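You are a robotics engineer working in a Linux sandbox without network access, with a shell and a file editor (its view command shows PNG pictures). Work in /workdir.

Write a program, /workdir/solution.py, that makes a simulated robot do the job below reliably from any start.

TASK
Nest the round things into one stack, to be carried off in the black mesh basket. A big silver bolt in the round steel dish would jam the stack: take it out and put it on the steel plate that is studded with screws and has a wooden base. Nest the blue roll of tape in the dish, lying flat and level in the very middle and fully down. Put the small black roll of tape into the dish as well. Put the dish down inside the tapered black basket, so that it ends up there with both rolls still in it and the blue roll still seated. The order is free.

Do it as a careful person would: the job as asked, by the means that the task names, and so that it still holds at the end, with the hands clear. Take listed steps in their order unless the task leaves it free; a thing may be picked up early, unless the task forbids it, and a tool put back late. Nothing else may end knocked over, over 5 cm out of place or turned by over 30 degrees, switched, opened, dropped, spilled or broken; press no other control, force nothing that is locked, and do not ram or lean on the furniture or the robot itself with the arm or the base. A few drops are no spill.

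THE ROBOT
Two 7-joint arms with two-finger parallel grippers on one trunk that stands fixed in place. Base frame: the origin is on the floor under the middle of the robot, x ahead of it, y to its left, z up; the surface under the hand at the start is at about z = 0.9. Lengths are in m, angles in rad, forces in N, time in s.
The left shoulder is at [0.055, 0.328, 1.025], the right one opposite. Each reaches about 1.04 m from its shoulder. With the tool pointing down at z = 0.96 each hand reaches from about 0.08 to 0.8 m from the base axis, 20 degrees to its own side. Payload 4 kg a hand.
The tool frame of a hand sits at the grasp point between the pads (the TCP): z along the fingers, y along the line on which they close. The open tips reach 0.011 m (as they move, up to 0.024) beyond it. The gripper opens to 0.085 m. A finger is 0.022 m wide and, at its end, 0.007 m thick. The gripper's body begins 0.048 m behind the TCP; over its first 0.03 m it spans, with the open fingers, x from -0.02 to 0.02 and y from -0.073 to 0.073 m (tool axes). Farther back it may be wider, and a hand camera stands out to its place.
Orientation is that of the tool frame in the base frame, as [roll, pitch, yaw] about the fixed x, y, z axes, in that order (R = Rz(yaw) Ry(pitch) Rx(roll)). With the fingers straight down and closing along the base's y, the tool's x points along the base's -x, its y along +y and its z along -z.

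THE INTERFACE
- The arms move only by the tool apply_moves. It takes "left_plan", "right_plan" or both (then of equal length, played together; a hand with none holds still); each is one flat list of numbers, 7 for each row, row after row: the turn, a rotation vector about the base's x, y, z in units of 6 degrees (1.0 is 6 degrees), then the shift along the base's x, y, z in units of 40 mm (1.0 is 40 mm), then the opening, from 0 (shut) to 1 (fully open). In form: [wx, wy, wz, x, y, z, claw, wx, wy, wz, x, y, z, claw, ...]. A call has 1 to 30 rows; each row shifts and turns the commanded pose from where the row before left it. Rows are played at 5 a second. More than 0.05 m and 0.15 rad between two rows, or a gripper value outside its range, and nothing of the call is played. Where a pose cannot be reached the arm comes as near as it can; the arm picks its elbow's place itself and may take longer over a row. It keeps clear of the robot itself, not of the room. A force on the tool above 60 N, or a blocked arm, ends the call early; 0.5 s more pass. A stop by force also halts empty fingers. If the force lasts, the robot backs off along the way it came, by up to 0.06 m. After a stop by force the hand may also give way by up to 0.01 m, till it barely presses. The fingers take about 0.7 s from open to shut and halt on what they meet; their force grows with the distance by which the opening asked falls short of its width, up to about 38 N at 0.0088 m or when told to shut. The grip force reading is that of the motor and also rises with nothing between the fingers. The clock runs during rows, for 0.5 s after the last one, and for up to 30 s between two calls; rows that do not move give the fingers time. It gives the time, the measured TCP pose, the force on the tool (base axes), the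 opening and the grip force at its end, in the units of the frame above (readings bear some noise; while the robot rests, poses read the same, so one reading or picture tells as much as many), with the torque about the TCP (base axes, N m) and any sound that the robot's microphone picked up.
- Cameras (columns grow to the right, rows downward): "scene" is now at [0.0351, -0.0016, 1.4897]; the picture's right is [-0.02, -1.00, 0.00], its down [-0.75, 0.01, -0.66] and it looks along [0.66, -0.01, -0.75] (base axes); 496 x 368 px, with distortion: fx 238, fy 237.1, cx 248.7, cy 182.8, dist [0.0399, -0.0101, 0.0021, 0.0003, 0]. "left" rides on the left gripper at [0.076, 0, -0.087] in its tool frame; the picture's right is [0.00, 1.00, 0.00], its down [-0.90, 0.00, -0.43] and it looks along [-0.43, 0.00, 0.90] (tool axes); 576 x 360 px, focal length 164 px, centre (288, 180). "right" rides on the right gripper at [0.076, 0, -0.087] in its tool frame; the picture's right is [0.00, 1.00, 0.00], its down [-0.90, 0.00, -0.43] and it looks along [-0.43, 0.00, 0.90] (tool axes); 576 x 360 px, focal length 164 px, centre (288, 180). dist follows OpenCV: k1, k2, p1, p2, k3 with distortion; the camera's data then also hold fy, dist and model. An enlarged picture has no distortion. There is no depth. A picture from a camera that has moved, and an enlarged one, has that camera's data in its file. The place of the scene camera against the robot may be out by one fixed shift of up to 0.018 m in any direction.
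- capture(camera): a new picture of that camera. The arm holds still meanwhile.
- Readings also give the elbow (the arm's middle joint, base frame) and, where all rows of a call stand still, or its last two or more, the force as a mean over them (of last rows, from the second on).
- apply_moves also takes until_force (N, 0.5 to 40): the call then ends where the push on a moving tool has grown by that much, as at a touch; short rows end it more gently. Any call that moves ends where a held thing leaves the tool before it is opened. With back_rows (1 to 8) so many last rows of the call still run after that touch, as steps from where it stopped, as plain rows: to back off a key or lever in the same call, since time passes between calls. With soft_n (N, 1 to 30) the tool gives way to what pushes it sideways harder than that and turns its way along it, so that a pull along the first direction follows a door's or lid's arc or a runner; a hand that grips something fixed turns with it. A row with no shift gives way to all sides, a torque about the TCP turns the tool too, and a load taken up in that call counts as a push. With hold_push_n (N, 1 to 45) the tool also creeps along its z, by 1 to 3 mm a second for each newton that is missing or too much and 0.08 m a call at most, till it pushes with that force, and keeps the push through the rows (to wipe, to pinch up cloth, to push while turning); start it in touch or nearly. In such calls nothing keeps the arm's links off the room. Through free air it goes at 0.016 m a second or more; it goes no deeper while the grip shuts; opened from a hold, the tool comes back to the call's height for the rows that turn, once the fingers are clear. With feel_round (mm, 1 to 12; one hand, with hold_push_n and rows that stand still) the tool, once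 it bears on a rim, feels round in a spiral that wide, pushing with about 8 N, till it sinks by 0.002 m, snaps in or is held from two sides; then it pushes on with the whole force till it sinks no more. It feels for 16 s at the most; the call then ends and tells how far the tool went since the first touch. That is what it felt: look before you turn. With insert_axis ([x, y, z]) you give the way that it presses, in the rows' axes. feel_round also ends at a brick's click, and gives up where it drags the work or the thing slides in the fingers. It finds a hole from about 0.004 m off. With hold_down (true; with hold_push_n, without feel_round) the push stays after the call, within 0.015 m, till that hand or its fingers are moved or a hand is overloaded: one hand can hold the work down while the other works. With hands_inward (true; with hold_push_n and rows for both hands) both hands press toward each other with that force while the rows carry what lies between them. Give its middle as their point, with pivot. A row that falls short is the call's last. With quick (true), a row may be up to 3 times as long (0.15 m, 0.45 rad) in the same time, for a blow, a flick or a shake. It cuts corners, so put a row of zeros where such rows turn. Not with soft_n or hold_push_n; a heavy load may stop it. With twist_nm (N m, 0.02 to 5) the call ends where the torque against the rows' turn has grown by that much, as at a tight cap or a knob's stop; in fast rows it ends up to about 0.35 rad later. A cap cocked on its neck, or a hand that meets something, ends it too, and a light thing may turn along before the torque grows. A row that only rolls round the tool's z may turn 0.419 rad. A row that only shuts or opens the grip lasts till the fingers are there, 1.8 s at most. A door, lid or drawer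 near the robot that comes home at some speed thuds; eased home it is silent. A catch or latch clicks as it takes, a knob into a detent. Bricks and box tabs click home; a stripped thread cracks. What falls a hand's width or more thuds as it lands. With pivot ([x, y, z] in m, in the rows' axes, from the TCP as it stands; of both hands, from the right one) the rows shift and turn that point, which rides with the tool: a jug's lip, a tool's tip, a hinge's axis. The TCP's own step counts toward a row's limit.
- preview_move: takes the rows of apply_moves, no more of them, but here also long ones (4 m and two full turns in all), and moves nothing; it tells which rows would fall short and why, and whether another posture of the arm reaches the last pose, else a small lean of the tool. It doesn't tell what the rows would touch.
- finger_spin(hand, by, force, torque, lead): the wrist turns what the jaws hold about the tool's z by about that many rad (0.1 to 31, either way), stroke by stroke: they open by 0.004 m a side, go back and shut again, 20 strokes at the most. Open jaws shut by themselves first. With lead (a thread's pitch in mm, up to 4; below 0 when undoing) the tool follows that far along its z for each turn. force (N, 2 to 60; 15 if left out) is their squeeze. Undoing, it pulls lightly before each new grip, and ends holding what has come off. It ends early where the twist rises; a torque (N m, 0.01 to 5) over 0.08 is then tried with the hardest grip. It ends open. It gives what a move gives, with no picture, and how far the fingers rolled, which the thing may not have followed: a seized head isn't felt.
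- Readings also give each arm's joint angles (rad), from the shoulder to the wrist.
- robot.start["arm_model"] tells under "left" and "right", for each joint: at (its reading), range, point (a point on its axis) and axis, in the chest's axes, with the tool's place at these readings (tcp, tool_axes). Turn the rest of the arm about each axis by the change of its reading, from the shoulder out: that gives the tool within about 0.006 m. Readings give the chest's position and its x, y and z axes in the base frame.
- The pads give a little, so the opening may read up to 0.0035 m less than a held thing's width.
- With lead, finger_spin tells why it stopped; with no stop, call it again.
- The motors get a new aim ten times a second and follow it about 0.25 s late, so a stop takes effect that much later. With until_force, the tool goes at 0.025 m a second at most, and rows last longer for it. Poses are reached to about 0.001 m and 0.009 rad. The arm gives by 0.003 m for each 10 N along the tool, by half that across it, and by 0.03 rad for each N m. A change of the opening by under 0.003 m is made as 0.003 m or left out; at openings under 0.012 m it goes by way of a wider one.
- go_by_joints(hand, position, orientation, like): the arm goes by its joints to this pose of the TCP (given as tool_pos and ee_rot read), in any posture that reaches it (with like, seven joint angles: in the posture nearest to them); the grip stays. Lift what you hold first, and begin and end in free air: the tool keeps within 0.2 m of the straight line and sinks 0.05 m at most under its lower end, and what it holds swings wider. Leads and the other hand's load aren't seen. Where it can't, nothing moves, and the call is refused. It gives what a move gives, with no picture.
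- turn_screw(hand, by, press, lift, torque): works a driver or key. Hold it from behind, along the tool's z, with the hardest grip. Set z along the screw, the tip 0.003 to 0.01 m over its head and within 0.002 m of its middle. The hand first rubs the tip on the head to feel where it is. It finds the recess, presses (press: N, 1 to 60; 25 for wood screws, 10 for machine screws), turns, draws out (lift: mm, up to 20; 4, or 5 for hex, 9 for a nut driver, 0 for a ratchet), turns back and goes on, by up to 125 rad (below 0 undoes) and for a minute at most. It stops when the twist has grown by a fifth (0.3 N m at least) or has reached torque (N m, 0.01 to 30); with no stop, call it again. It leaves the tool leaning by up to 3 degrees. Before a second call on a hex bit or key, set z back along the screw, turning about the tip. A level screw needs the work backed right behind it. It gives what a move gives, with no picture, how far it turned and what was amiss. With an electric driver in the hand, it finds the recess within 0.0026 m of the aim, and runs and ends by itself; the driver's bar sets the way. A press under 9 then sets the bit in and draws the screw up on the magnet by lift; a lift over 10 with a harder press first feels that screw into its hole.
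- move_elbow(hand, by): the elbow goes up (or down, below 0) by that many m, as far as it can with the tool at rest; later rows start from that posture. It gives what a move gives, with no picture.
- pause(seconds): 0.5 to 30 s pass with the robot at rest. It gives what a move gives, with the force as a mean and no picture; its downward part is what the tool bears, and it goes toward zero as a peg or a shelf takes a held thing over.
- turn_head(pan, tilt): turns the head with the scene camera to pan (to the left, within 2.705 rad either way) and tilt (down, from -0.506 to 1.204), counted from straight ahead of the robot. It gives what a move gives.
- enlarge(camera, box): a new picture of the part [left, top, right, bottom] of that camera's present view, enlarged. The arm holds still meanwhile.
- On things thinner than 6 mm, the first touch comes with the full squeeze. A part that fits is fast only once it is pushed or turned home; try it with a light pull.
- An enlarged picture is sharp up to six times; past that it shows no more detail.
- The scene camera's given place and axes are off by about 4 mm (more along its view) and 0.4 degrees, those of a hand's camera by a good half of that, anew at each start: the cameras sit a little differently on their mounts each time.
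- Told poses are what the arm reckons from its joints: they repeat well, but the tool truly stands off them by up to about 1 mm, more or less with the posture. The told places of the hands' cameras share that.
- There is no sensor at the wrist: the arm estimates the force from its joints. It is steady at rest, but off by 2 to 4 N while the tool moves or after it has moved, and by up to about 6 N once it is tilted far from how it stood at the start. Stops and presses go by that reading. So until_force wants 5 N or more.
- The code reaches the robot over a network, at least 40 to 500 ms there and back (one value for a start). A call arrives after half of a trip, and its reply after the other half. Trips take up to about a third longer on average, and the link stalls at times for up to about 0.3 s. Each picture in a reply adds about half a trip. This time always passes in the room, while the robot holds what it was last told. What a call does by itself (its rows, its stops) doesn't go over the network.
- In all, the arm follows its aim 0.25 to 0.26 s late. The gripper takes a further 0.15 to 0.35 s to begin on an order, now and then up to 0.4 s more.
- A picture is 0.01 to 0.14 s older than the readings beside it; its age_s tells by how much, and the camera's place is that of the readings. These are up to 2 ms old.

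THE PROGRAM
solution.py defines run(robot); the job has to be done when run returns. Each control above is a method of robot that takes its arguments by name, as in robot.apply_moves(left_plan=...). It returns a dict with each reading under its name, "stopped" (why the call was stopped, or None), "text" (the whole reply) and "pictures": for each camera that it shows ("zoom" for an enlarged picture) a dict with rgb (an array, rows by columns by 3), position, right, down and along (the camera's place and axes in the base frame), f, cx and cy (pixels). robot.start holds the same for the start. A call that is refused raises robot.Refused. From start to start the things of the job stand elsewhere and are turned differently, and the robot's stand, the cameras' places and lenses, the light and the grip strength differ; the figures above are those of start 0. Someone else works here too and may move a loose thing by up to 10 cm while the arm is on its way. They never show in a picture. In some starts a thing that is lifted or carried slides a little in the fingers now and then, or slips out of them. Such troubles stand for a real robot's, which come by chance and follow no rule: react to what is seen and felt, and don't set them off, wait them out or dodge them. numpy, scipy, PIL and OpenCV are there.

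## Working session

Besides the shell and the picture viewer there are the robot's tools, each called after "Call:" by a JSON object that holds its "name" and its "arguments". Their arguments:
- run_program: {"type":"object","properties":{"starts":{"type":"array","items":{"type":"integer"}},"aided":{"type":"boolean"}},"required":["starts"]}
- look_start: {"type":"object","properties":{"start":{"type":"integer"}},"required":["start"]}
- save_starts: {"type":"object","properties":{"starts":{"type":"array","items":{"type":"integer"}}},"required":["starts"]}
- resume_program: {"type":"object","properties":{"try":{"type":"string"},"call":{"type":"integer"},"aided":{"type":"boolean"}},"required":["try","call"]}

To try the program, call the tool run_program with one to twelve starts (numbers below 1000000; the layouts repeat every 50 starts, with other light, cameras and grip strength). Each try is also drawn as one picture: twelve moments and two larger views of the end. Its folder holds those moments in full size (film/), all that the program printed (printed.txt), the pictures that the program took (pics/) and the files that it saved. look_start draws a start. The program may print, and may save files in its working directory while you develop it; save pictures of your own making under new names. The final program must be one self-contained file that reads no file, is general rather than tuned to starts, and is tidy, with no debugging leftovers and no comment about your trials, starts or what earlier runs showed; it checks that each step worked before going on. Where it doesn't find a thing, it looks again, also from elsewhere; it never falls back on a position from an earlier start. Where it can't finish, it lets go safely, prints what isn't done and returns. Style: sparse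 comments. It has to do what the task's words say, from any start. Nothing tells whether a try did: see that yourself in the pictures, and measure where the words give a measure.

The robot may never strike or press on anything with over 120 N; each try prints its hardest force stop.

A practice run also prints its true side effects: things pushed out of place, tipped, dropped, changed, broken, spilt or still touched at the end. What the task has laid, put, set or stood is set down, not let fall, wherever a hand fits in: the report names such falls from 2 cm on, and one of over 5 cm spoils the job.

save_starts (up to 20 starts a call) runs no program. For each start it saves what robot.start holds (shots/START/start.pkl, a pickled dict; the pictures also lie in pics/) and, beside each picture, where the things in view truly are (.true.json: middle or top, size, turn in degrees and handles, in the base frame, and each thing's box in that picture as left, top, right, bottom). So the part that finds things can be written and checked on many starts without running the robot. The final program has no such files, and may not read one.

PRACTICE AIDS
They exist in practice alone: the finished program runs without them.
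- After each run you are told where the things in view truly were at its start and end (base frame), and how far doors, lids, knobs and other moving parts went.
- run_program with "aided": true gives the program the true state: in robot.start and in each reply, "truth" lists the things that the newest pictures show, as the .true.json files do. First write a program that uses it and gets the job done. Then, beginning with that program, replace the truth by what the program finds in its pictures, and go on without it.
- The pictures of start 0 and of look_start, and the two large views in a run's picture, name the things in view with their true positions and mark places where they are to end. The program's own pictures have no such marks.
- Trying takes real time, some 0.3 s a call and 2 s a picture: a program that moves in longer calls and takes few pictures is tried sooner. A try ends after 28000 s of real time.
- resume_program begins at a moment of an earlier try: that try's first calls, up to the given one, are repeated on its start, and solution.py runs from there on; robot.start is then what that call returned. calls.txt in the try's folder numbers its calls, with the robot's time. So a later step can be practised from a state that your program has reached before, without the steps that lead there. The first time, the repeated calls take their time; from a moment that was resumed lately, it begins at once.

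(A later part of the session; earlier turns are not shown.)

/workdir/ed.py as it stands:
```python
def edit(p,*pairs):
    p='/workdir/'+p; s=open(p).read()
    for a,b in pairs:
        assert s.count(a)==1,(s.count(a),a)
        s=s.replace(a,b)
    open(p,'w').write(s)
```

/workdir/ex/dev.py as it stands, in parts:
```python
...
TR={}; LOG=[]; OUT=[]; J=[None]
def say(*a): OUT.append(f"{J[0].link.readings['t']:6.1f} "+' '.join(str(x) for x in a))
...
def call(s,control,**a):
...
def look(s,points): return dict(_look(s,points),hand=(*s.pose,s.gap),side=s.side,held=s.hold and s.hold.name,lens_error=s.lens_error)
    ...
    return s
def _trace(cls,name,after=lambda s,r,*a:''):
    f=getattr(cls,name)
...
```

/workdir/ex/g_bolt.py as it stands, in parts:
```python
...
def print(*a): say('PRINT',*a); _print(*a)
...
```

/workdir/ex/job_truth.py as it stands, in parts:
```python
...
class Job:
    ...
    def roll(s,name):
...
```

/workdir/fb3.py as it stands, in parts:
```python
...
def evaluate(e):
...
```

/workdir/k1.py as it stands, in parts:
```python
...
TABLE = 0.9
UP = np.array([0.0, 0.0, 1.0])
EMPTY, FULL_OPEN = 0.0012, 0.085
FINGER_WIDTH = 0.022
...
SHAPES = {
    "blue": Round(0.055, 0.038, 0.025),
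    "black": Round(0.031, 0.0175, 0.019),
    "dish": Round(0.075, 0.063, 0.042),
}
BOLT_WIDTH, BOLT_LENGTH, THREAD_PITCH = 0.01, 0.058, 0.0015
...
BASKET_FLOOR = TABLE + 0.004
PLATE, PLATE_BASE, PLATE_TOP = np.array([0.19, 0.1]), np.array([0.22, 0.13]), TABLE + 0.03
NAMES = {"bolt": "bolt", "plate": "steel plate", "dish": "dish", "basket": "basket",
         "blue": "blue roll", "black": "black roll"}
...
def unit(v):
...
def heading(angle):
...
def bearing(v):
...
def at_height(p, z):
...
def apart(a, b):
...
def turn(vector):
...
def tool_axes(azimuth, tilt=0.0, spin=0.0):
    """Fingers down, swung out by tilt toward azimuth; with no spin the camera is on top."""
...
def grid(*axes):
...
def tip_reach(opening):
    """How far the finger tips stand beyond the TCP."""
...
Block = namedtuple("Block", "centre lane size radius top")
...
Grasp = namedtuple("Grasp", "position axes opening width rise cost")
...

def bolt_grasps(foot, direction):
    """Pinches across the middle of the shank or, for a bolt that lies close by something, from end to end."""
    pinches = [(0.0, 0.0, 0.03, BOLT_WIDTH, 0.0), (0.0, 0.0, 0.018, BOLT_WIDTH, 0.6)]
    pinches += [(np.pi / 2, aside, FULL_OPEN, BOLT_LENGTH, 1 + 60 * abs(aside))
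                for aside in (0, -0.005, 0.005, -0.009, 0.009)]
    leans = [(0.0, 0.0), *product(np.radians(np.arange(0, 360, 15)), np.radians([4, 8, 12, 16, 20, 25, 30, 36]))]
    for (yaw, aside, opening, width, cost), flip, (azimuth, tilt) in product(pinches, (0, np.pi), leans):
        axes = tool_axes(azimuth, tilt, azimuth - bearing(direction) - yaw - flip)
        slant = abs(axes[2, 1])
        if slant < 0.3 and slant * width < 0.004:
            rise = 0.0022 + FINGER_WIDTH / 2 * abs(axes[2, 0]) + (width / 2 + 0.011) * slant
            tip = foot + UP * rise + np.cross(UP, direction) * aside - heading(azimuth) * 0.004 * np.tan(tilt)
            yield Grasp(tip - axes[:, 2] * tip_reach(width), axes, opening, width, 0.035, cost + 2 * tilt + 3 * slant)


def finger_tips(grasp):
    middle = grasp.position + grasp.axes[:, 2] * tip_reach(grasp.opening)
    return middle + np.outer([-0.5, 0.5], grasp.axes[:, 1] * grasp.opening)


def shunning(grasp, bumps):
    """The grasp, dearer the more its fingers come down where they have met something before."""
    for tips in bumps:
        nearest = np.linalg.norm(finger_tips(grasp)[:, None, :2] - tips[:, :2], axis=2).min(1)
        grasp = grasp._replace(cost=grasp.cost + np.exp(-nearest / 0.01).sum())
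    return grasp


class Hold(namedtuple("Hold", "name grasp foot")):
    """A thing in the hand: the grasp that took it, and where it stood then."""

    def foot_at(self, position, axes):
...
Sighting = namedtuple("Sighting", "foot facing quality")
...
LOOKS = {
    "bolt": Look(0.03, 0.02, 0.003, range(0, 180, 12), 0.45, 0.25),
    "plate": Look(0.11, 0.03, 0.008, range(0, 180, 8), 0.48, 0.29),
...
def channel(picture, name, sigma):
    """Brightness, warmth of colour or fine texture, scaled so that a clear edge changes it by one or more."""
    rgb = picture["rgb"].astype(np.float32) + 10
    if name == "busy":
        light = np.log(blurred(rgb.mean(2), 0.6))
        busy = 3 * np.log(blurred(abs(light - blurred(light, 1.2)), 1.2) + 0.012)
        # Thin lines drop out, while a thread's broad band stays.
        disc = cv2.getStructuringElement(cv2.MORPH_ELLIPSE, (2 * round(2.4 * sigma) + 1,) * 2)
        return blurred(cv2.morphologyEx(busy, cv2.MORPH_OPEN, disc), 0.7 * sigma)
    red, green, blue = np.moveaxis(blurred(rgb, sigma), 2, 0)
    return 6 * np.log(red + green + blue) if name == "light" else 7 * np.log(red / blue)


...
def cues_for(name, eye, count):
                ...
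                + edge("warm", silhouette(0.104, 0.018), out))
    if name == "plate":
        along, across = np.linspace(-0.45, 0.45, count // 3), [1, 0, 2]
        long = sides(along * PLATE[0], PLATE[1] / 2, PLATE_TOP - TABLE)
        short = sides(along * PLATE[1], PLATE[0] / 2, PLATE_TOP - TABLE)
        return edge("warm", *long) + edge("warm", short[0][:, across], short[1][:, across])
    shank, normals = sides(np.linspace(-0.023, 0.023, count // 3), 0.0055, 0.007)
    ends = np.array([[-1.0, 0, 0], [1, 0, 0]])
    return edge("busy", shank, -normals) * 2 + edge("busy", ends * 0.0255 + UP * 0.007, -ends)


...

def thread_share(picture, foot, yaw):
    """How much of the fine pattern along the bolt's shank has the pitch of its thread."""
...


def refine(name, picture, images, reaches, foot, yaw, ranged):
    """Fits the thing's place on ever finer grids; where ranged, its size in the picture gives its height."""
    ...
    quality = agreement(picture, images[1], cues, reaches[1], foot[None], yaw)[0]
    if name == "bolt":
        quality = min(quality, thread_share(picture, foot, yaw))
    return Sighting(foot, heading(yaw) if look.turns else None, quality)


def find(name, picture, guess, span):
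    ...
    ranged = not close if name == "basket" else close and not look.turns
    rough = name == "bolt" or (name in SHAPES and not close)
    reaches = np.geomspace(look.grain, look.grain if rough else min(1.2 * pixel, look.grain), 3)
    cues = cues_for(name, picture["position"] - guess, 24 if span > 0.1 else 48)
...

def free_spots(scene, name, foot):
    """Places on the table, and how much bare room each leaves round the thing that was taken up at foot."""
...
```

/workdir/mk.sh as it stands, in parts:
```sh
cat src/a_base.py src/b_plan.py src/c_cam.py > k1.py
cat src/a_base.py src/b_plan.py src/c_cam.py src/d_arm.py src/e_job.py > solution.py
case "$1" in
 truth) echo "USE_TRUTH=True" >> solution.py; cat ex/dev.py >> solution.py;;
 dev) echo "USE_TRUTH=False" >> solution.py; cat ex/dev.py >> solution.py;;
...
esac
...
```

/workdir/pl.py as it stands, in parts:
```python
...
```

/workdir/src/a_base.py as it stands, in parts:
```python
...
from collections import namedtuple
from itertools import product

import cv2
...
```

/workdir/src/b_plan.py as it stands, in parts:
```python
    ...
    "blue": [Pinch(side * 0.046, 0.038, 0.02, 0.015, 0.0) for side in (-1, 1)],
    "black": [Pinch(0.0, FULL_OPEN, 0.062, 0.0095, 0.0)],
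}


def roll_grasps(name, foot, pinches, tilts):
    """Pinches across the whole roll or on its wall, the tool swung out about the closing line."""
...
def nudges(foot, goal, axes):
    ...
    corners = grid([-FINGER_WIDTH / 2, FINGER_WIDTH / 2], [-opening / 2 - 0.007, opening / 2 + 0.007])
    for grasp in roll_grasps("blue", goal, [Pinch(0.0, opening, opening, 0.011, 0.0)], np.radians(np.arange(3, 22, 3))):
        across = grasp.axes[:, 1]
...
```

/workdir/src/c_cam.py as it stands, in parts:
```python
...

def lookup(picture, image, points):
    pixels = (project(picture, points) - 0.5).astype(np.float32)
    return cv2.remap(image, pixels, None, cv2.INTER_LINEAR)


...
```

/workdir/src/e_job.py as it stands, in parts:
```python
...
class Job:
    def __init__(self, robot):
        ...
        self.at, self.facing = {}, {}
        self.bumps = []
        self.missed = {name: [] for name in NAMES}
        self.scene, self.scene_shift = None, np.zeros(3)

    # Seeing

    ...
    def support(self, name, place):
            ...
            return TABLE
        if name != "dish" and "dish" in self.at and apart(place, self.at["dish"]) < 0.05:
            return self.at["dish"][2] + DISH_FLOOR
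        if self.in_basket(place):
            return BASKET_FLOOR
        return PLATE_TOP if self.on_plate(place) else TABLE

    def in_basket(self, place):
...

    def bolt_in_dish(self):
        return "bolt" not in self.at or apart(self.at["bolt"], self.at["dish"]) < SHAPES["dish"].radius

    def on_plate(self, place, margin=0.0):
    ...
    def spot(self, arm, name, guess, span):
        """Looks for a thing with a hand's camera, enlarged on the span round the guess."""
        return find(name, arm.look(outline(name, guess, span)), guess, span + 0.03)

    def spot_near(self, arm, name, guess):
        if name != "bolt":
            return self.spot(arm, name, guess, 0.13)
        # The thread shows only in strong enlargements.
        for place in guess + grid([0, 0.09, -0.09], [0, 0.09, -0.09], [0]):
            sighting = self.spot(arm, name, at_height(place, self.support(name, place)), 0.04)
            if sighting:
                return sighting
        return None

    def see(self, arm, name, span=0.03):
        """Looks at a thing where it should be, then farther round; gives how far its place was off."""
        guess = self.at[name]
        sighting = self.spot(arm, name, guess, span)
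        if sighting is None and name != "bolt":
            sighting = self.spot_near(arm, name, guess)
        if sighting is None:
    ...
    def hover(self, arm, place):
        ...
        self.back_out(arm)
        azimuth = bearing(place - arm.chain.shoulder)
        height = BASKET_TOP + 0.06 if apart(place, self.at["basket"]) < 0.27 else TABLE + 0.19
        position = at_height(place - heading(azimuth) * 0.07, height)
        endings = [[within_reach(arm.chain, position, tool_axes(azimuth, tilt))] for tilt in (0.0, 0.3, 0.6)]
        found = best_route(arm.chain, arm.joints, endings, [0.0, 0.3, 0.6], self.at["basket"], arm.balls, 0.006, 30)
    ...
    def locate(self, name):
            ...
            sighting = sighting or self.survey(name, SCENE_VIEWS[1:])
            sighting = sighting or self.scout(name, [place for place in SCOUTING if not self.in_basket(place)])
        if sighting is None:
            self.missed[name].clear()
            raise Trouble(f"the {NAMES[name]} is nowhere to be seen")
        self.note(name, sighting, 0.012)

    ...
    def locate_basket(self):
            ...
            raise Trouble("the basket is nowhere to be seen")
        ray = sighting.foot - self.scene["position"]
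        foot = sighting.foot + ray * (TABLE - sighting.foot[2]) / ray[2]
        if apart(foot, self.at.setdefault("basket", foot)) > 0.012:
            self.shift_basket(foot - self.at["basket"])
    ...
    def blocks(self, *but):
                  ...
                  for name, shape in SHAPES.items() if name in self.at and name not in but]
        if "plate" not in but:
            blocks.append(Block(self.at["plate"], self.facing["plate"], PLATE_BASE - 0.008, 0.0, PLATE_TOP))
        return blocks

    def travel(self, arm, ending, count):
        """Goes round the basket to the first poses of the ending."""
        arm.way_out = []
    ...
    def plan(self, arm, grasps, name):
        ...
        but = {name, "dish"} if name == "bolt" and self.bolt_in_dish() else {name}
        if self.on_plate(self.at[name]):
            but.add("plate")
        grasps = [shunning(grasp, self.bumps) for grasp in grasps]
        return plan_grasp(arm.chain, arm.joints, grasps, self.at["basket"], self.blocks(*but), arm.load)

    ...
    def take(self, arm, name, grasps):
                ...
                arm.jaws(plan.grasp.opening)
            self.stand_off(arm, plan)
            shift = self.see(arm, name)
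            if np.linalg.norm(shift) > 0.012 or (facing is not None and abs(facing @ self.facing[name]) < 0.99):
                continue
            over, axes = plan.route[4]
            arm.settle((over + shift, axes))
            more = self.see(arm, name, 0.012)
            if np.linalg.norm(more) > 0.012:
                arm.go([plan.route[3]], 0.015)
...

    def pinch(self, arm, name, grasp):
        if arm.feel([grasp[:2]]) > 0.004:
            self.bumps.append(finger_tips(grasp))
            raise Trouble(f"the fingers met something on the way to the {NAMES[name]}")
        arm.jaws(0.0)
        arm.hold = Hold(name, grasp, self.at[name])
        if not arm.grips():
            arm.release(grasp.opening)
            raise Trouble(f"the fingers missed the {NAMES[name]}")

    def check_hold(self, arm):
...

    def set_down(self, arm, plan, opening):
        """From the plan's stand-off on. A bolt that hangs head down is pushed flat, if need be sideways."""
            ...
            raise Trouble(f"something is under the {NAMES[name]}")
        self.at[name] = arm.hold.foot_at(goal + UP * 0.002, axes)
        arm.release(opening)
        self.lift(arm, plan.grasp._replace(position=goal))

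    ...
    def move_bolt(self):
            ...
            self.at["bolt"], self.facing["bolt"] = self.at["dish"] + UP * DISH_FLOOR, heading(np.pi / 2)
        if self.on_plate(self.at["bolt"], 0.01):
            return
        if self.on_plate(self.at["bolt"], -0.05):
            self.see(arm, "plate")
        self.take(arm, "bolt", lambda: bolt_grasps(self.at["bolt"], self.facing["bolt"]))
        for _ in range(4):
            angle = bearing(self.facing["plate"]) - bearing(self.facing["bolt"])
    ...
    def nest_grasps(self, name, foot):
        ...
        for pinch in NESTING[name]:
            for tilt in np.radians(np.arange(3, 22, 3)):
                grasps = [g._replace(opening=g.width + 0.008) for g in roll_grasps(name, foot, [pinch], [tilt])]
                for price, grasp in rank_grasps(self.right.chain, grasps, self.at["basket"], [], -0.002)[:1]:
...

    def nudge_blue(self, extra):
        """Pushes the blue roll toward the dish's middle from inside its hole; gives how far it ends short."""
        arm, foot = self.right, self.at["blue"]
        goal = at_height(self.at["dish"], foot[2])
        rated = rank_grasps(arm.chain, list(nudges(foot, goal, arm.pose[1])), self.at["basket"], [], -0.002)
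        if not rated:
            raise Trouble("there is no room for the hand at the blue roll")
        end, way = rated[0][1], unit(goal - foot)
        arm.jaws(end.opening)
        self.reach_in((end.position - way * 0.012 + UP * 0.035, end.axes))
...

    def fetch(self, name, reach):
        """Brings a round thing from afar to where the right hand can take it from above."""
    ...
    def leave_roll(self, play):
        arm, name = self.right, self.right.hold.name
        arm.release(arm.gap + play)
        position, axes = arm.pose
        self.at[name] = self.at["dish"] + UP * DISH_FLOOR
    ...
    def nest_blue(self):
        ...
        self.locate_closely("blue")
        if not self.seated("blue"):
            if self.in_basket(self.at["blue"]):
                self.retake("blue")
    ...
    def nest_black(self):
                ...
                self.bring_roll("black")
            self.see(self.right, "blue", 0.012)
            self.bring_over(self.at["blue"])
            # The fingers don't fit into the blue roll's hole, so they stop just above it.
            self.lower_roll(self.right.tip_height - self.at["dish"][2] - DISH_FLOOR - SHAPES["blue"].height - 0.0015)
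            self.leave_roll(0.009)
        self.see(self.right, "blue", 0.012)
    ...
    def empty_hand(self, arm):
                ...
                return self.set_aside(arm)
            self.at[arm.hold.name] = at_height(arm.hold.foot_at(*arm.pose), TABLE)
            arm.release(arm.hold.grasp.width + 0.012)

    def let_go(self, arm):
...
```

View /workdir/v/a.png

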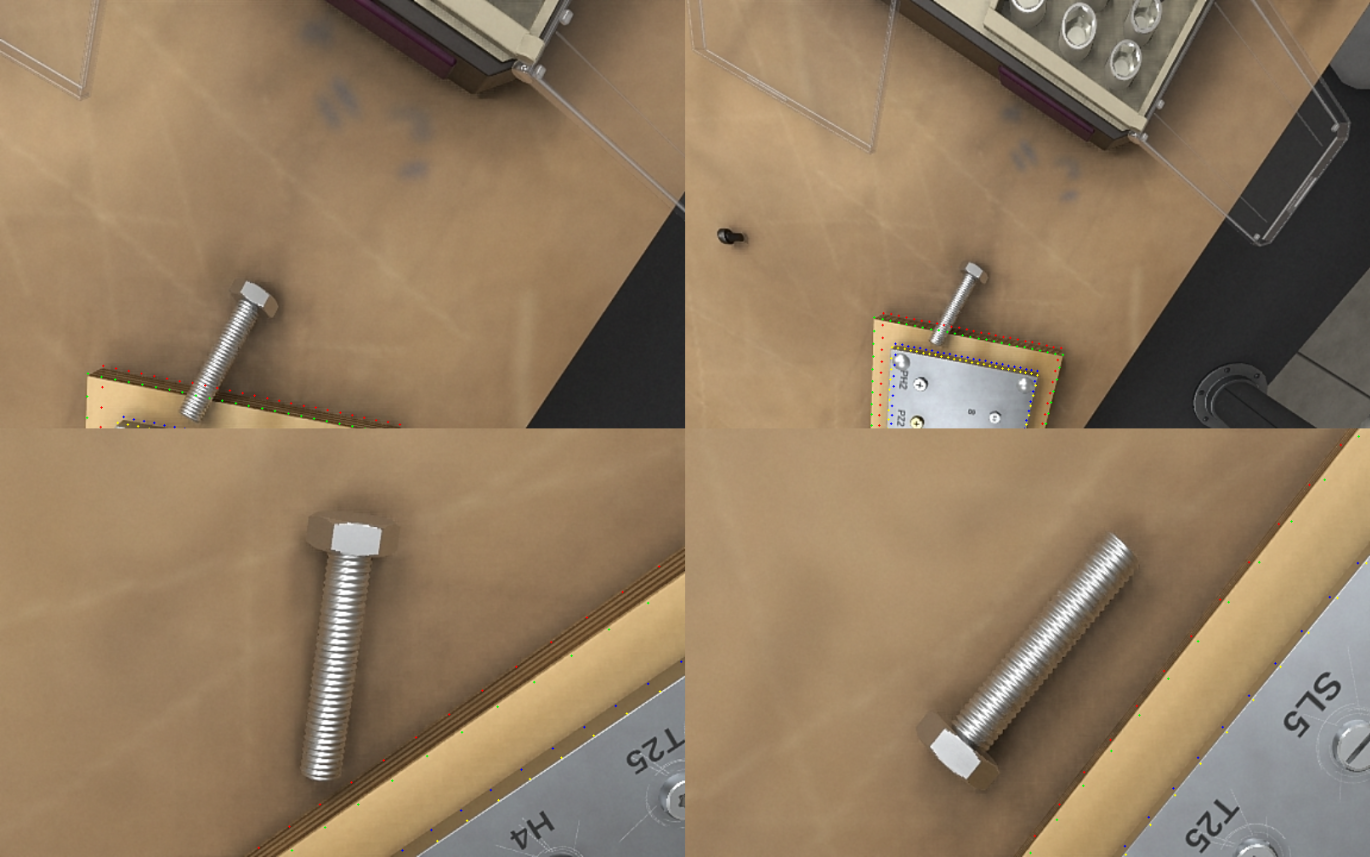

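```bash
cd /workdir; cat > e1.py <<'E'
from ed import edit
edit('src/a_base.py',
("PLATE, PLATE_BASE, PLATE_TOP = np.array([0.19, 0.1]), np.array([0.22, 0.13]), TABLE + 0.03\n",
 "LEDGE_WIDTH, LEDGE_TOP = 0.015, TABLE + 0.018\nPLATE, PLATE_TOP = np.array([0.19, 0.1]), TABLE + 0.026\n"))
edit('src/b_plan.py',
('''def bolt_grasps(foot, direction):
    """Pinches across the middle of the shank or, for a bolt that lies close by something, from end to end."""
    pinches = [(0.0, 0.0, 0.03, BOLT_WIDTH, 0.0), (0.0, 0.0, 0.018, BOLT_WIDTH, 0.6)]
    pinches += [(np.pi / 2, aside, FULL_OPEN, BOLT_LENGTH, 1 + 60 * abs(aside))
                for aside in (0, -0.005, 0.005, -0.009, 0.009)]
    leans = [(0.0, 0.0), *product(np.radians(np.arange(0, 360, 15)), np.radians([4, 8, 12, 16, 20, 25, 30, 36]))]
    for (yaw, aside, opening, width, cost), flip, (azimuth, tilt) in product(pinches, (0, np.pi), leans):
        axes = tool_axes(azimuth, tilt, azimuth - bearing(direction) - yaw - flip)
        slant = abs(axes[2, 1])
        if slant < 0.3 and slant * width < 0.004:
            rise = 0.0022 + FINGER_WIDTH / 2 * abs(axes[2, 0]) + (width / 2 + 0.011) * slant
            tip = foot + UP * rise + np.cross(UP, direction) * aside - heading(azimuth) * 0.004 * np.tan(tilt)
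            yield Grasp(tip - axes[:, 2] * tip_reach(width), axes, opening, width, 0.035, cost + 2 * tilt + 3 * slant)
''','''def bolt_grasps(foot, direction, ground):
    """Pinches across the shank or, for a bolt that lies close by something, from end to end."""
    pinches = [(direction, 0.0, 0.018, BOLT_WIDTH, 0.6)]
    pinches += [(direction, off, 0.03, BOLT_WIDTH, 60 * abs(off)) for off in (0, -0.009, 0.009, -0.018, 0.018)]
    pinches += [(np.cross(UP, direction), off, FULL_OPEN, BOLT_LENGTH, 1 + 60 * abs(off))
                for off in (0, -0.005, 0.005, -0.009, 0.009)]
    leans = [(0.0, 0.0), *product(np.radians(np.arange(0, 360, 15)), np.radians([4, 8, 12, 16, 20, 25, 30, 36]))]
    for (lane, off, opening, width, cost), flip in product(pinches, (0, np.pi)):
        place = at_height(foot + lane * off, ground(foot + lane * off))
        for azimuth, tilt in leans:
            axes = tool_axes(azimuth, tilt, azimuth - bearing(lane) - flip)
            slant = abs(axes[2, 1])
            if slant < 0.3 and slant * width < 0.004:
                rise = 0.0022 + FINGER_WIDTH / 2 * abs(axes[2, 0]) + (width / 2 + 0.011) * slant
                position = place + UP * rise - heading(azimuth) * 0.004 * np.tan(tilt) - axes[:, 2] * tip_reach(width)
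                yield Grasp(position, axes, opening, width, 0.035, cost + 2 * tilt + 3 * slant)
'''),
('''def finger_tips(grasp):
    middle = grasp.position + grasp.axes[:, 2] * tip_reach(grasp.opening)
    return middle + np.outer([-0.5, 0.5], grasp.axes[:, 1] * grasp.opening)


def shunning(grasp, bumps):
    """The grasp, dearer the more its fingers come down where they have met something before."""
    for tips in bumps:
        nearest = np.linalg.norm(finger_tips(grasp)[:, None, :2] - tips[:, :2], axis=2).min(1)
        grasp = grasp._replace(cost=grasp.cost + np.exp(-nearest / 0.01).sum())
    return grasp
''','''def finger_tips(grasp):
    middle = grasp.position + grasp.axes[:, 2] * tip_reach(grasp.opening)
    return middle + np.outer([-0.5, 0.5], grasp.axes[:, 1] * grasp.opening)


def shunning(grasp, bumps, blind):
    """The grasp, dearer the more it is like one where the fingers did no good or the camera saw nothing."""
    cost = grasp.cost
    for tips in bumps:
        nearest = np.linalg.norm(finger_tips(grasp)[:, None, :2] - tips[:, :2], axis=2).min(1)
        cost += np.exp(-nearest / 0.01).sum()
    for other in blind:
        if apart(grasp.position, other.position) < 0.05:
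            cost += np.exp(-np.linalg.norm(grasp.axes[:, 0] - other.axes[:, 0]) ** 2)
    return grasp._replace(cost=cost)
'''))
s=open('src/c_cam.py').read()
a=s.index('def thread_share'); b=s.index('def refine')
edit('src/c_cam.py',
(s[a:b],''),
('"bolt": Look(0.03, 0.02, 0.003, range(0, 180, 12), 0.45, 0.25)','"bolt": Look(0.03, 0.02, 0.001, range(0, 180, 3), 0.43, 0.33)'),
('''    """Brightness, warmth of colour or fine texture, scaled so that a clear edge changes it by one or more."""
    rgb = picture["rgb"].astype(np.float32) + 10
    if name == "busy":
        light = np.log(blurred(rgb.mean(2), 0.6))
        busy = 3 * np.log(blurred(abs(light - blurred(light, 1.2)), 1.2) + 0.012)
        # Thin lines drop out, while a thread's broad band stays.
        disc = cv2.getStructuringElement(cv2.MORPH_ELLIPSE, (2 * round(2.4 * sigma) + 1,) * 2)
        return blurred(cv2.morphologyEx(busy, cv2.MORPH_OPEN, disc), 0.7 * sigma)
    red, green, blue = np.moveaxis(blurred(rgb, sigma), 2, 0)
''','''    """Brightness or warmth of colour, scaled so that a clear edge changes it by one or more."""
    red, green, blue = np.moveaxis(blurred(picture["rgb"].astype(np.float32) + 10, sigma), 2, 0)
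'''),
('''    if name == "plate":
        along, across = np.linspace(-0.45, 0.45, count // 3), [1, 0, 2]
        long = sides(along * PLATE[0], PLATE[1] / 2, PLATE_TOP - TABLE)
        short = sides(along * PLATE[1], PLATE[0] / 2, PLATE_TOP - TABLE)
        return edge("warm", *long) + edge("warm", short[0][:, across], short[1][:, across])
    shank, normals = sides(np.linspace(-0.023, 0.023, count // 3), 0.0055, 0.007)
    ends = np.array([[-1.0, 0, 0], [1, 0, 0]])
    return edge("busy", shank, -normals) * 2 + edge("busy", ends * 0.0255 + UP * 0.007, -ends)
''','''    along, across = np.linspace(-0.45, 0.45, count // 3), [1, 0, 2]
    long = sides(along * PLATE[0], PLATE[1] / 2, PLATE_TOP - TABLE)
    short = sides(along * PLATE[1], PLATE[0] / 2, PLATE_TOP - TABLE)
    return edge("warm", *long) + edge("warm", short[0][:, across], short[1][:, across])
'''),
('''    if name == "bolt":
        quality = min(quality, thread_share(picture, foot, yaw))
''',''),
('''    rough = name == "bolt" or (name in SHAPES and not close)
''','''    rough = name in SHAPES and not close
'''),
('''def free_spots(''','''def find_bolt(picture, guess, span):
    """The clearest band of ribs at the pitch of the bolt's thread, sought in a top view."""
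    cell, rim = LOOKS["bolt"].grain, 30
    half = round(span / cell) + rim + 5
    steps = np.arange(-3 * half, 3 * half) * cell / 3
    points = guess + grid(steps, steps, [0.008]).reshape(len(steps), -1, 3)
    spectrum = np.fft.fft2(lookup(picture, np.log(picture["rgb"].mean(2, dtype=np.float32) + 20), points)) / 9
    band = np.fft.ifftshift(np.arange(-half, half))
    bell = np.exp(-0.5 * (band[:, None] ** 2 + band ** 2) / (0.32 * half) ** 2)
    sightings = []
    for yaw in np.radians(LOOKS["bolt"].turns):
        i, j, _ = np.round(heading(yaw) * 2 * half * cell / THREAD_PITCH).astype(int)
        ribs = abs(np.fft.ifft2(spectrum[np.ix_(band + i, band + j)] * bell))
        ribs = cv2.warpAffine(ribs, cv2.getRotationMatrix2D((half, half), -np.degrees(yaw), 1), ribs.shape)
        # Edges and letters are short along the heading and drop out.
        ribs = np.log(blurred(cv2.morphologyEx(ribs, cv2.MORPH_OPEN, np.ones((19, 1))), 1) + 0.005)
        rise = cv2.blur(ribs, (5, 1)) - [np.roll(ribs, flank, 1) for flank in (-9, 9)]
        rise /= abs(rise) + 1
        _, quality, _, (v, u) = cv2.minMaxLoc(cv2.blur(rise.mean(0) + rise.min(0), (1, 49))[rim:-rim, rim:-rim] / 2)
        foot = guess + turn(UP * yaw) @ [u + rim - half, v + rim - half, 0] * cell
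        sightings.append(Sighting(foot, heading(yaw), quality))
    return max(sightings, key=lambda s: s.quality)


def sunk(picture, point, height):
    """The point moved along the camera's ray to this height."""
    ray = point - picture["position"]
    return point + ray * (height - point[2]) / ray[2]


def free_spots('''))
E
python3 e1.py; sh mk.sh final; cat > t19.py <<'E'
from k1 import *
import pickle,fb3,time
def scan(p,g,s):
    r=find_bolt(p,g,s); return r.quality,r.foot,bearing(r.facing)
fb3.scan=scan; fb3.thread_share=lambda *a:0
np.set_printoptions(precision=2,suppress=True,linewidth=170)
D=pickle.load(open('bolt_ds.pkl','rb')); t0=time.time()
R=[(k,n,*fb3.evaluate(e)) for k,v in D.items() for n,e in enumerate(v) if 'guess' in e and 'span' in e and e['guess'][2]<.96 and e['span']<.09]
del D; print((time.time()-t0)/len(R))
hit=lambda r:r[3] and abs(r[3]['along'])<20 and abs(r[3]['across'])<8 and abs(r[3]['yaw'])<25
pos=[r for r in R if hit(r) and r[3]['inside'] and r[3]['z']<.95]
print('miss',[(r[0],r[1],round(r[2],2)) for r in R if r[3] and r[3]['inside'] and r[3]['z']<.95 and not hit(r)])
NN=[(scan(p,g,.07)[0],0,res,run,i) for run,i,p,g,res in pickle.load(open('neg_ds.pkl','rb'))]
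for lo,hi in((2.8,4.5),(4.5,99)):
    a=[r[2] for r in pos if lo<r[3]['res']<=hi]; b=[n[0] for n in NN if lo<n[2]<=hi]
    print(lo,len(a),np.sort(a)[:7],np.sort(b)[::-1][:5])
g=[r for r in pos if r[3]['res']>4.5]
print(*[(k,np.percentile([r[3][k] for r in g],[0,2,50,98,100]).round().tolist()) for k in('along','across','yaw')])
from pl import pic
for run,ns,g in(('42',('075','076','086'),[.66,.11,.914]),('40',('049','054','058','070','094','098'),[.351,.132,.9])):
    for n in ns: print(run,n,find_bolt(pic(f'runs/032_start{run}/pics/{n}_zoom.png'),np.array(g),.06))
E
OMP_NUM_THREADS=1 python3 t19.py | cut -c1-200
```

```text
0.10371411244074503
miss [('033_start3', 10, 0.27), ('033_start3', 12, 0.31), ('033_start3', 13, 0.31), ('033_start3', 15, 0.2), ('033_start3', 16, 0.27), ('033_start3', 17, 0.29)]
2.8 244 [0.35 0.42 0.43 0.44 0.45 0.46 0.47] [0.49 0.48 0.42 0.4  0.4 ]
4.5 343 [0.34 0.49 0.54 0.54 0.55 0.55 0.55] [0.62 0.62 0.61 0.59 0.57]
('along', [-6.0, -2.0, 5.0, 8.0, 11.0]) ('across', [-4.0, -3.0, -0.0, 3.0, 4.0]) ('yaw', [-9.0, -5.0, 0.0, 5.0, 7.0])
42 075 Sighting(foot=array([0.66, 0.11, 0.91]), facing=array([0.54, 0.84, 0.  ]), quality=0.5683753403595054)
42 076 Sighting(foot=array([0.66, 0.12, 0.91]), facing=array([0.5 , 0.87, 0.  ]), quality=0.6002474919411468)
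42 086 Sighting(foot=array([0.66, 0.12, 0.91]), facing=array([0.41, 0.91, 0.  ]), quality=0.5640299945508904)
40 049 Sighting(foot=array([0.35, 0.14, 0.9 ]), facing=array([-0.21,  0.98,  0.  ]), quality=0.6587411823991812)
40 054 Sighting(foot=array([0.35, 0.14, 0.9 ]), facing=array([-0.21,  0.98,  0.  ]), quality=0.6560202549703195)
40 058 Sighting(foot=array([0.35, 0.14, 0.9 ]), facing=array([-0.16,  0.99,  0.  ]), quality=0.6320507443963398)
40 070 Sighting(foot=array([0.35, 0.14, 0.9 ]), facing=array([-0.16,  0.99,  0.  ]), quality=0.6246488207645557)
40 094 Sighting(foot=array([0.35, 0.13, 0.9 ]), facing=array([-0.21,  0.98,  0.  ]), quality=0.6826358893943267)
40 098 Sighting(foot=array([0.35, 0.14, 0.9 ]), facing=array([-0.16,  0.99,  0.  ]), quality=0.6475478855781939)
```

```bash
cd /workdir; cat > e2.py <<'E'
from ed import edit
edit('src/c_cam.py',
('''def lookup(picture, image, points):
    pixels = (project(picture, points) - 0.5).astype(np.float32)
    return cv2.remap(image, pixels, None, cv2.INTER_LINEAR)
''','''def lookup(picture, image, points, border=cv2.BORDER_CONSTANT):
    pixels = (project(picture, points) - 0.5).astype(np.float32)
    return cv2.remap(image, pixels, None, cv2.INTER_CUBIC, borderMode=border)
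'''),
('''    spectrum = np.fft.fft2(lookup(picture, np.log(picture["rgb"].mean(2, dtype=np.float32) + 20), points)) / 9
''','''    light = lookup(picture, np.log(picture["rgb"].mean(2, dtype=np.float32) + 20), points, cv2.BORDER_REPLICATE)
    spectrum = np.fft.fft2(light - light.mean()) / 9
'''))
edit('src/e_job.py',
('''        self.bumps = []
''','''        self.bumps, self.blind = [], []
        self.fallen = set()
'''),
('''        if name != "dish" and "dish" in self.at and apart(place, self.at["dish"]) < 0.05:
            return self.at["dish"][2] + DISH_FLOOR
        if self.in_basket(place):
            return BASKET_FLOOR
        return PLATE_TOP if self.on_plate(place) else TABLE
''','''        if name != "dish" and self.in_dish(place):
            return self.at["dish"][2] + DISH_FLOOR
        if self.in_basket(place):
            return BASKET_FLOOR
        return PLATE_TOP if self.on_plate(place) else LEDGE_TOP if self.on_plate(place, -LEDGE_WIDTH) else TABLE
'''),
('''    def bolt_in_dish(self):
        return "bolt" not in self.at or apart(self.at["bolt"], self.at["dish"]) < SHAPES["dish"].radius
''','''    def in_dish(self, place):
        return "dish" in self.at and apart(place, self.at["dish"]) < SHAPES["dish"].bore - 0.003

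    def bolt_in_dish(self):
        return "bolt" not in self.at or self.in_dish(self.at["bolt"])
'''),
('''        return find(name, arm.look(outline(name, guess, span)), guess, span + 0.03)

    def spot_near(self, arm, name, guess):
        if name != "bolt":
            return self.spot(arm, name, guess, 0.13)
        # The thread shows only in strong enlargements.
        for place''','''        if name != "bolt":
            return find(name, arm.look(outline(name, guess, span)), guess, span + 0.03)
        # The thread shows only in strong enlargements, so the likeliest place gets a closer look.
        for span, least in ((span, LOOKS[name].faint), (0.008, LOOKS[name].least)):
            picture = arm.look(outline(name, guess, span))
            sighting = find_bolt(picture, guess, span + 0.03)
            if sighting.quality < least:
                return None
            guess = sunk(picture, sighting.foot, self.support(name, sighting.foot))
        return sighting._replace(foot=guess)

    def spot_near(self, arm, name, guess):
        if name != "bolt":
            return self.spot(arm, name, guess, 0.13)
        for place'''),
('''        azimuth = bearing(place - arm.chain.shoulder)
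        height = BASKET_TOP + 0.06 if apart(place, self.at["basket"]) < 0.27 else TABLE + 0.19
        position = at_height(place - heading(azimuth) * 0.07, height)
''','''        azimuth = bearing(place - arm.chain.shoulder)
        height = BASKET_TOP + 0.06 if apart(place, self.at["basket"]) < 0.27 else TABLE + 0.19
        position = at_height(place - heading(azimuth) * 0.07 + self.sidestep, height)
'''),
('''        if name == "bolt":
            sighting = self.scout(name, last + list(np.linspace(self.at["dish"], self.at["plate"], 3)))
        else:
''','''        if name == "bolt":
            sighting = self.scout(name, last + list(np.linspace(self.at["dish"], self.at["plate"], 3)))
        else:
'''),
('''            sighting = sighting or self.scout(name, [place for place in SCOUTING if not self.in_basket(place)])
        if sighting is None:
            self.missed[name].clear()
''','''        sighting = sighting or self.scout(name, [place for place in SCOUTING if not self.in_basket(place)])
        if sighting is None:
            self.missed[name].clear()
            self.sidestep = heading(bearing(self.sidestep) + 2.4) * 0.06
'''),
('''        self.scene, self.scene_shift = None, np.zeros(3)
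''','''        self.scene, self.scene_shift = None, np.zeros(3)
        self.sidestep = np.zeros(3)
'''),
('''        ray = sighting.foot - self.scene["position"]
        foot = sighting.foot + ray * (TABLE - sighting.foot[2]) / ray[2]
''','''        foot = sunk(self.scene, sighting.foot, TABLE)
'''),
('''        if "plate" not in but:
            blocks.append(Block(self.at["plate"], self.facing["plate"], PLATE_BASE - 0.008, 0.0, PLATE_TOP))
        return blocks
''','''        if "plate" not in but:
            # A little undersize, as the finger tips may go right up to the plate and onto it.
            blocks += [Block(self.at["plate"], self.facing["plate"], size - 0.008, 0.0, top - 0.008)
                       for size, top in ((PLATE, PLATE_TOP), (PLATE + 2 * LEDGE_WIDTH, LEDGE_TOP))]
        return blocks
'''),
('''        if self.on_plate(self.at[name]):
            but.add("plate")
        grasps = [shunning(grasp, self.bumps) for grasp in grasps]
''','''        grasps = [shunning(grasp, self.bumps, self.blind) for grasp in grasps]
'''),
('''            self.stand_off(arm, plan)
            shift = self.see(arm, name)
            if np.linalg.norm(shift) > 0.012 or (facing is not None and abs(facing @ self.facing[name]) < 0.99):
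                continue
            over, axes = plan.route[4]
            arm.settle((over + shift, axes))
            more = self.see(arm, name, 0.012)
''','''            self.stand_off(arm, plan)
            shift = self.see_on_the_way(arm, name, 0.03, plan.grasp)
            if np.linalg.norm(shift) > 0.012 or (facing is not None and abs(facing @ self.facing[name]) < 0.985):
                continue
            over, axes = plan.route[4]
            arm.settle((over + shift, axes))
            more = self.see_on_the_way(arm, name, 0.012, plan.grasp)
'''),
('''    def pinch(self, arm, name, grasp):
        if arm.feel([grasp[:2]]) > 0.004:
            self.bumps.append(finger_tips(grasp))
            raise Trouble(f"the fingers met something on the way to the {NAMES[name]}")
        arm.jaws(0.0)
        arm.hold = Hold(name, grasp, self.at[name])
        if not arm.grips():
            arm.release(grasp.opening)
            raise Trouble(f"the fingers missed the {NAMES[name]}")
''','''    def see_on_the_way(self, arm, name, span, grasp):
        try:
            return self.see(arm, name, span)
        except Trouble:
            self.blind.append(grasp)
            raise

    def pinch(self, arm, name, grasp):
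        # A bolt may lean on the very thing that stops the fingers.
        if arm.feel([grasp[:2]]) < (0.022 if name == "bolt" else 0.004):
            arm.jaws(0.0)
            foot = self.at[name]
            if name == "bolt":
                foot = at_height(foot, arm.tip_height - 0.0022)
                grasp = grasp._replace(position=arm.pose[0])
            arm.hold = Hold(name, grasp, foot)
            if arm.grips():
                return
            arm.release(grasp.opening)
        self.bumps.append(finger_tips(grasp))
        raise Trouble(f"the fingers did not get hold of the {NAMES[name]}")
'''),
('''        self.at[name] = arm.hold.foot_at(goal + UP * 0.002, axes)
        arm.release(opening)
''','''        self.at[name] = arm.hold.foot_at(goal + UP * 0.002, axes)
        self.put_down(arm, opening)
'''),
('''    def set_down(self, arm, plan, opening):''','''    def put_down(self, arm, opening):
        self.fallen.discard(arm.hold.name)
        arm.release(opening)

    def set_down(self, arm, plan, opening):'''),
('''        if self.on_plate(self.at["bolt"], 0.01):
            return
''','''        if self.on_plate(self.at["bolt"], 0.01) and "bolt" not in self.fallen:
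            return
'''),
('''        self.take(arm, "bolt", lambda: bolt_grasps(self.at["bolt"], self.facing["bolt"]))
''','''        self.take(arm, "bolt", lambda: bolt_grasps(self.at["bolt"], self.facing["bolt"], partial(self.support, "bolt")))
'''),
('''        arm.release(arm.gap + play)
''','''        self.put_down(arm, arm.gap + play)
'''),
('''        if not self.seated("blue"):
            if self.in_basket''','''        if not self.seated("blue") or "blue" in self.fallen:
            if self.in_basket'''),
('''            self.at[arm.hold.name] = at_height(arm.hold.foot_at(*arm.pose), TABLE)
''','''            self.at[arm.hold.name] = at_height(arm.hold.foot_at(*arm.pose), TABLE)
            self.fallen.add(arm.hold.name)
'''))
edit('src/a_base.py',("from itertools import product\n","from functools import partial\nfrom itertools import product\n"))
edit('ex/dev.py',("def _trace(","""_fb=find_bolt
def find_bolt(picture,guess,span):
    s=_fb(picture,guess,span); t=picture['truth'].get('bolt')
    LOG.append(dict(name='bolt',pic=picture,guess=np.array(guess),span=span-.03,held=picture.get('held'),known={k:np.array(v) for k,v in J[0].at.items()},found=(s.foot.copy(),s.facing,s.quality),t=J[0].link.readings['t']))
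    say('find',len(LOG)-1,'bolt',s.foot,round(s.quality,2),*(['| err',(s.foot+UP*.009-t['centre']).round(3)*1e3,round((np.degrees(bearing(s.facing))-t['yaw']+90)%180-90)] if t else []))
    return s
def _trace("""))
E
python3 e2.py; sh mk.sh final; OMP_NUM_THREADS=1 python3 t19.py | cut -c1-200 | head -5
```

```text
0.11008177453821355
miss [('033_start3', 10, 0.31), ('033_start3', 12, 0.27), ('033_start3', 13, 0.33), ('033_start3', 15, 0.25), ('033_start3', 16, 0.26), ('033_start3', 17, 0.27)]
2.8 244 [0.38 0.45 0.46 0.48 0.49 0.5  0.51] [0.39 0.39 0.38 0.38 0.38]
4.5 343 [0.35 0.49 0.56 0.56 0.56 0.57 0.57] [0.25 0.24 0.23 0.21 0.19]
('along', [-5.0, -2.0, 5.0, 8.0, 11.0]) ('across', [-4.0, -3.0, -0.0, 3.0, 4.0]) ('yaw', [-9.0, -5.0, 0.0, 5.0, 8.0])
```

```bash
cd /workdir; cat > e3.py <<'E'
from ed import edit
edit('src/e_job.py',
('''(0.022 if name == "bolt" else 0.004)''','''(0.022 if grasp.width == BOLT_WIDTH else 0.004)'''),
('''    def nudge_blue(self, extra):
        """Pushes the blue roll toward the dish's middle from inside its hole; gives how far it ends short."""
        arm, foot = self.right, self.at["blue"]
        goal = at_height(self.at["dish"], foot[2])
        rated = rank_grasps(arm.chain, list(nudges(foot, goal, arm.pose[1])), self.at["basket"], [], -0.002)
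        if not rated:
            raise Trouble("there is no room for the hand at the blue roll")
        end, way = rated[0][1], unit(goal - foot)
''','''    def best_in_basket(self, grasps):
        rated = rank_grasps(self.right.chain, list(grasps), self.at["basket"], [], -0.002)
        if not rated:
            raise Trouble("there is no room for the hand in the basket")
        return rated[0][1]

    def nudge_blue(self, extra):
        """Pushes the blue roll toward the dish's middle from inside its hole; gives how far it ends short."""
        arm, foot = self.right, self.at["blue"]
        goal = at_height(self.at["dish"], foot[2])
        end, way = self.best_in_basket(nudges(foot, goal, arm.pose[1])), unit(goal - foot)
'''),
('''    def fetch(self, name, reach):''','''    def reset_black(self):
        """Lifts the black roll by spreading the fingers in its hole, as none fits round it, and sets it down."""
        arm = self.right
        grasp = self.best_in_basket(roll_grasps("black", self.at["black"], [IN_THE_HOLE], NESTING_TILTS))
        arm.jaws(0.0)
        self.reach_in((grasp.position + UP * 0.045, grasp.axes))
        position = grasp.position + self.see(arm, "black", 0.015)
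        arm.settle((position + UP * 0.025, grasp.axes))
        if arm.feel([(position, grasp.axes)], 8) > 0.004:
            raise Trouble("the fingers missed the black roll's hole")
        arm.jaws(0.02)
        position = position + at_height(self.at["blue"] - self.at["black"], 0)
        arm.go([(arm.pose[0] + UP * 0.012, grasp.axes), (position + UP * 0.012, grasp.axes)], 0.005)
        arm.feel([(position, grasp.axes)], 8)
        arm.jaws(0.0)
        self.fallen.discard("black")
        arm.go([(position + UP * 0.045, grasp.axes)], 0.008)
        self.see(arm, "black", 0.015)

    def fetch(self, name, reach):'''),
('''            for tilt in np.radians(np.arange(3, 22, 3)):
''','''            for tilt in NESTING_TILTS:
'''),
('''        self.see(self.right, "blue", 0.012)
        if not self.seated("black"):
''','''        self.see(self.right, "blue", 0.012)
        if self.seated("black") and "black" in self.fallen:
            self.reset_black()
        if not self.seated("black"):
'''))
edit('src/b_plan.py',
('''    "black": [Pinch(0.0, FULL_OPEN, 0.062, 0.0095, 0.0)],
}
''','''    "black": [Pinch(0.0, FULL_OPEN, 0.062, 0.0095, 0.0)],
}
IN_THE_HOLE = Pinch(0.0, 0.014, 0.014, 0.013, 0.0)
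NESTING_TILTS = np.radians(np.arange(3, 22, 3))
'''),
('''[Pinch(0.0, opening, opening, 0.011, 0.0)], np.radians(np.arange(3, 22, 3))):''','''[Pinch(0.0, opening, opening, 0.011, 0.0)], NESTING_TILTS):'''))
E
python3 e3.py
cat > ex/h_fall.py <<'E'

_br=Job.bring_roll; DROPPED=set()
def bring_roll(s,name):
    _br(s,name); arm=s.right
    if name not in DROPPED:
        DROPPED.add(name); s.bring_over(s.at['dish']); p,a=arm.pose
        arm.go([(p+UP*.035,a)]); arm.jaws(min(arm.gap+.012,.085)); arm.link.call('pause',seconds=1)
        arm.go([(p+UP*.05,a)]); arm.jaws(0.0); arm.link.call('capture',camera='right')
        say('FORCED',name,[(k,TR[k]['centre'],TR[k]['tilt']) for k in('dish',name)])
        raise Trouble('forced drop')
Job.bring_roll=bring_roll
_sd=Job.set_down
def set_down(s,arm,plan,opening):
    if arm.hold.name=='bolt' and 'bolt' not in DROPPED:
        DROPPED.add('bolt'); arm.jaws(.03); arm.link.call('pause',seconds=1); arm.jaws(0.0); raise Trouble('forced drop')
    _sd(s,arm,plan,opening)
Job.set_down=set_down
_j=Arm.jaws
def jaws(s,o,steps=1):
    _j(s,o,steps)
    if o==.02: say('SPREAD',s.gap,s.reading('finger_force'))
Arm.jaws=jaws
_f=Arm.feel
def feel(s,poses,force=12):
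    if s.opening==.02: s.link.call('capture',camera='right'); say('LIFTED',TR['black']['centre'],TR['black']['tilt'],TR['blue']['centre'])
    return _f(s,poses,force)
Arm.feel=feel
E
(echo "USE_TRUTH=False"; cat ex/dev.py ex/h_fall.py) > ex/t_fall.py; sh mk.sh ex/t_fall.py
```

```text
(no output)
```

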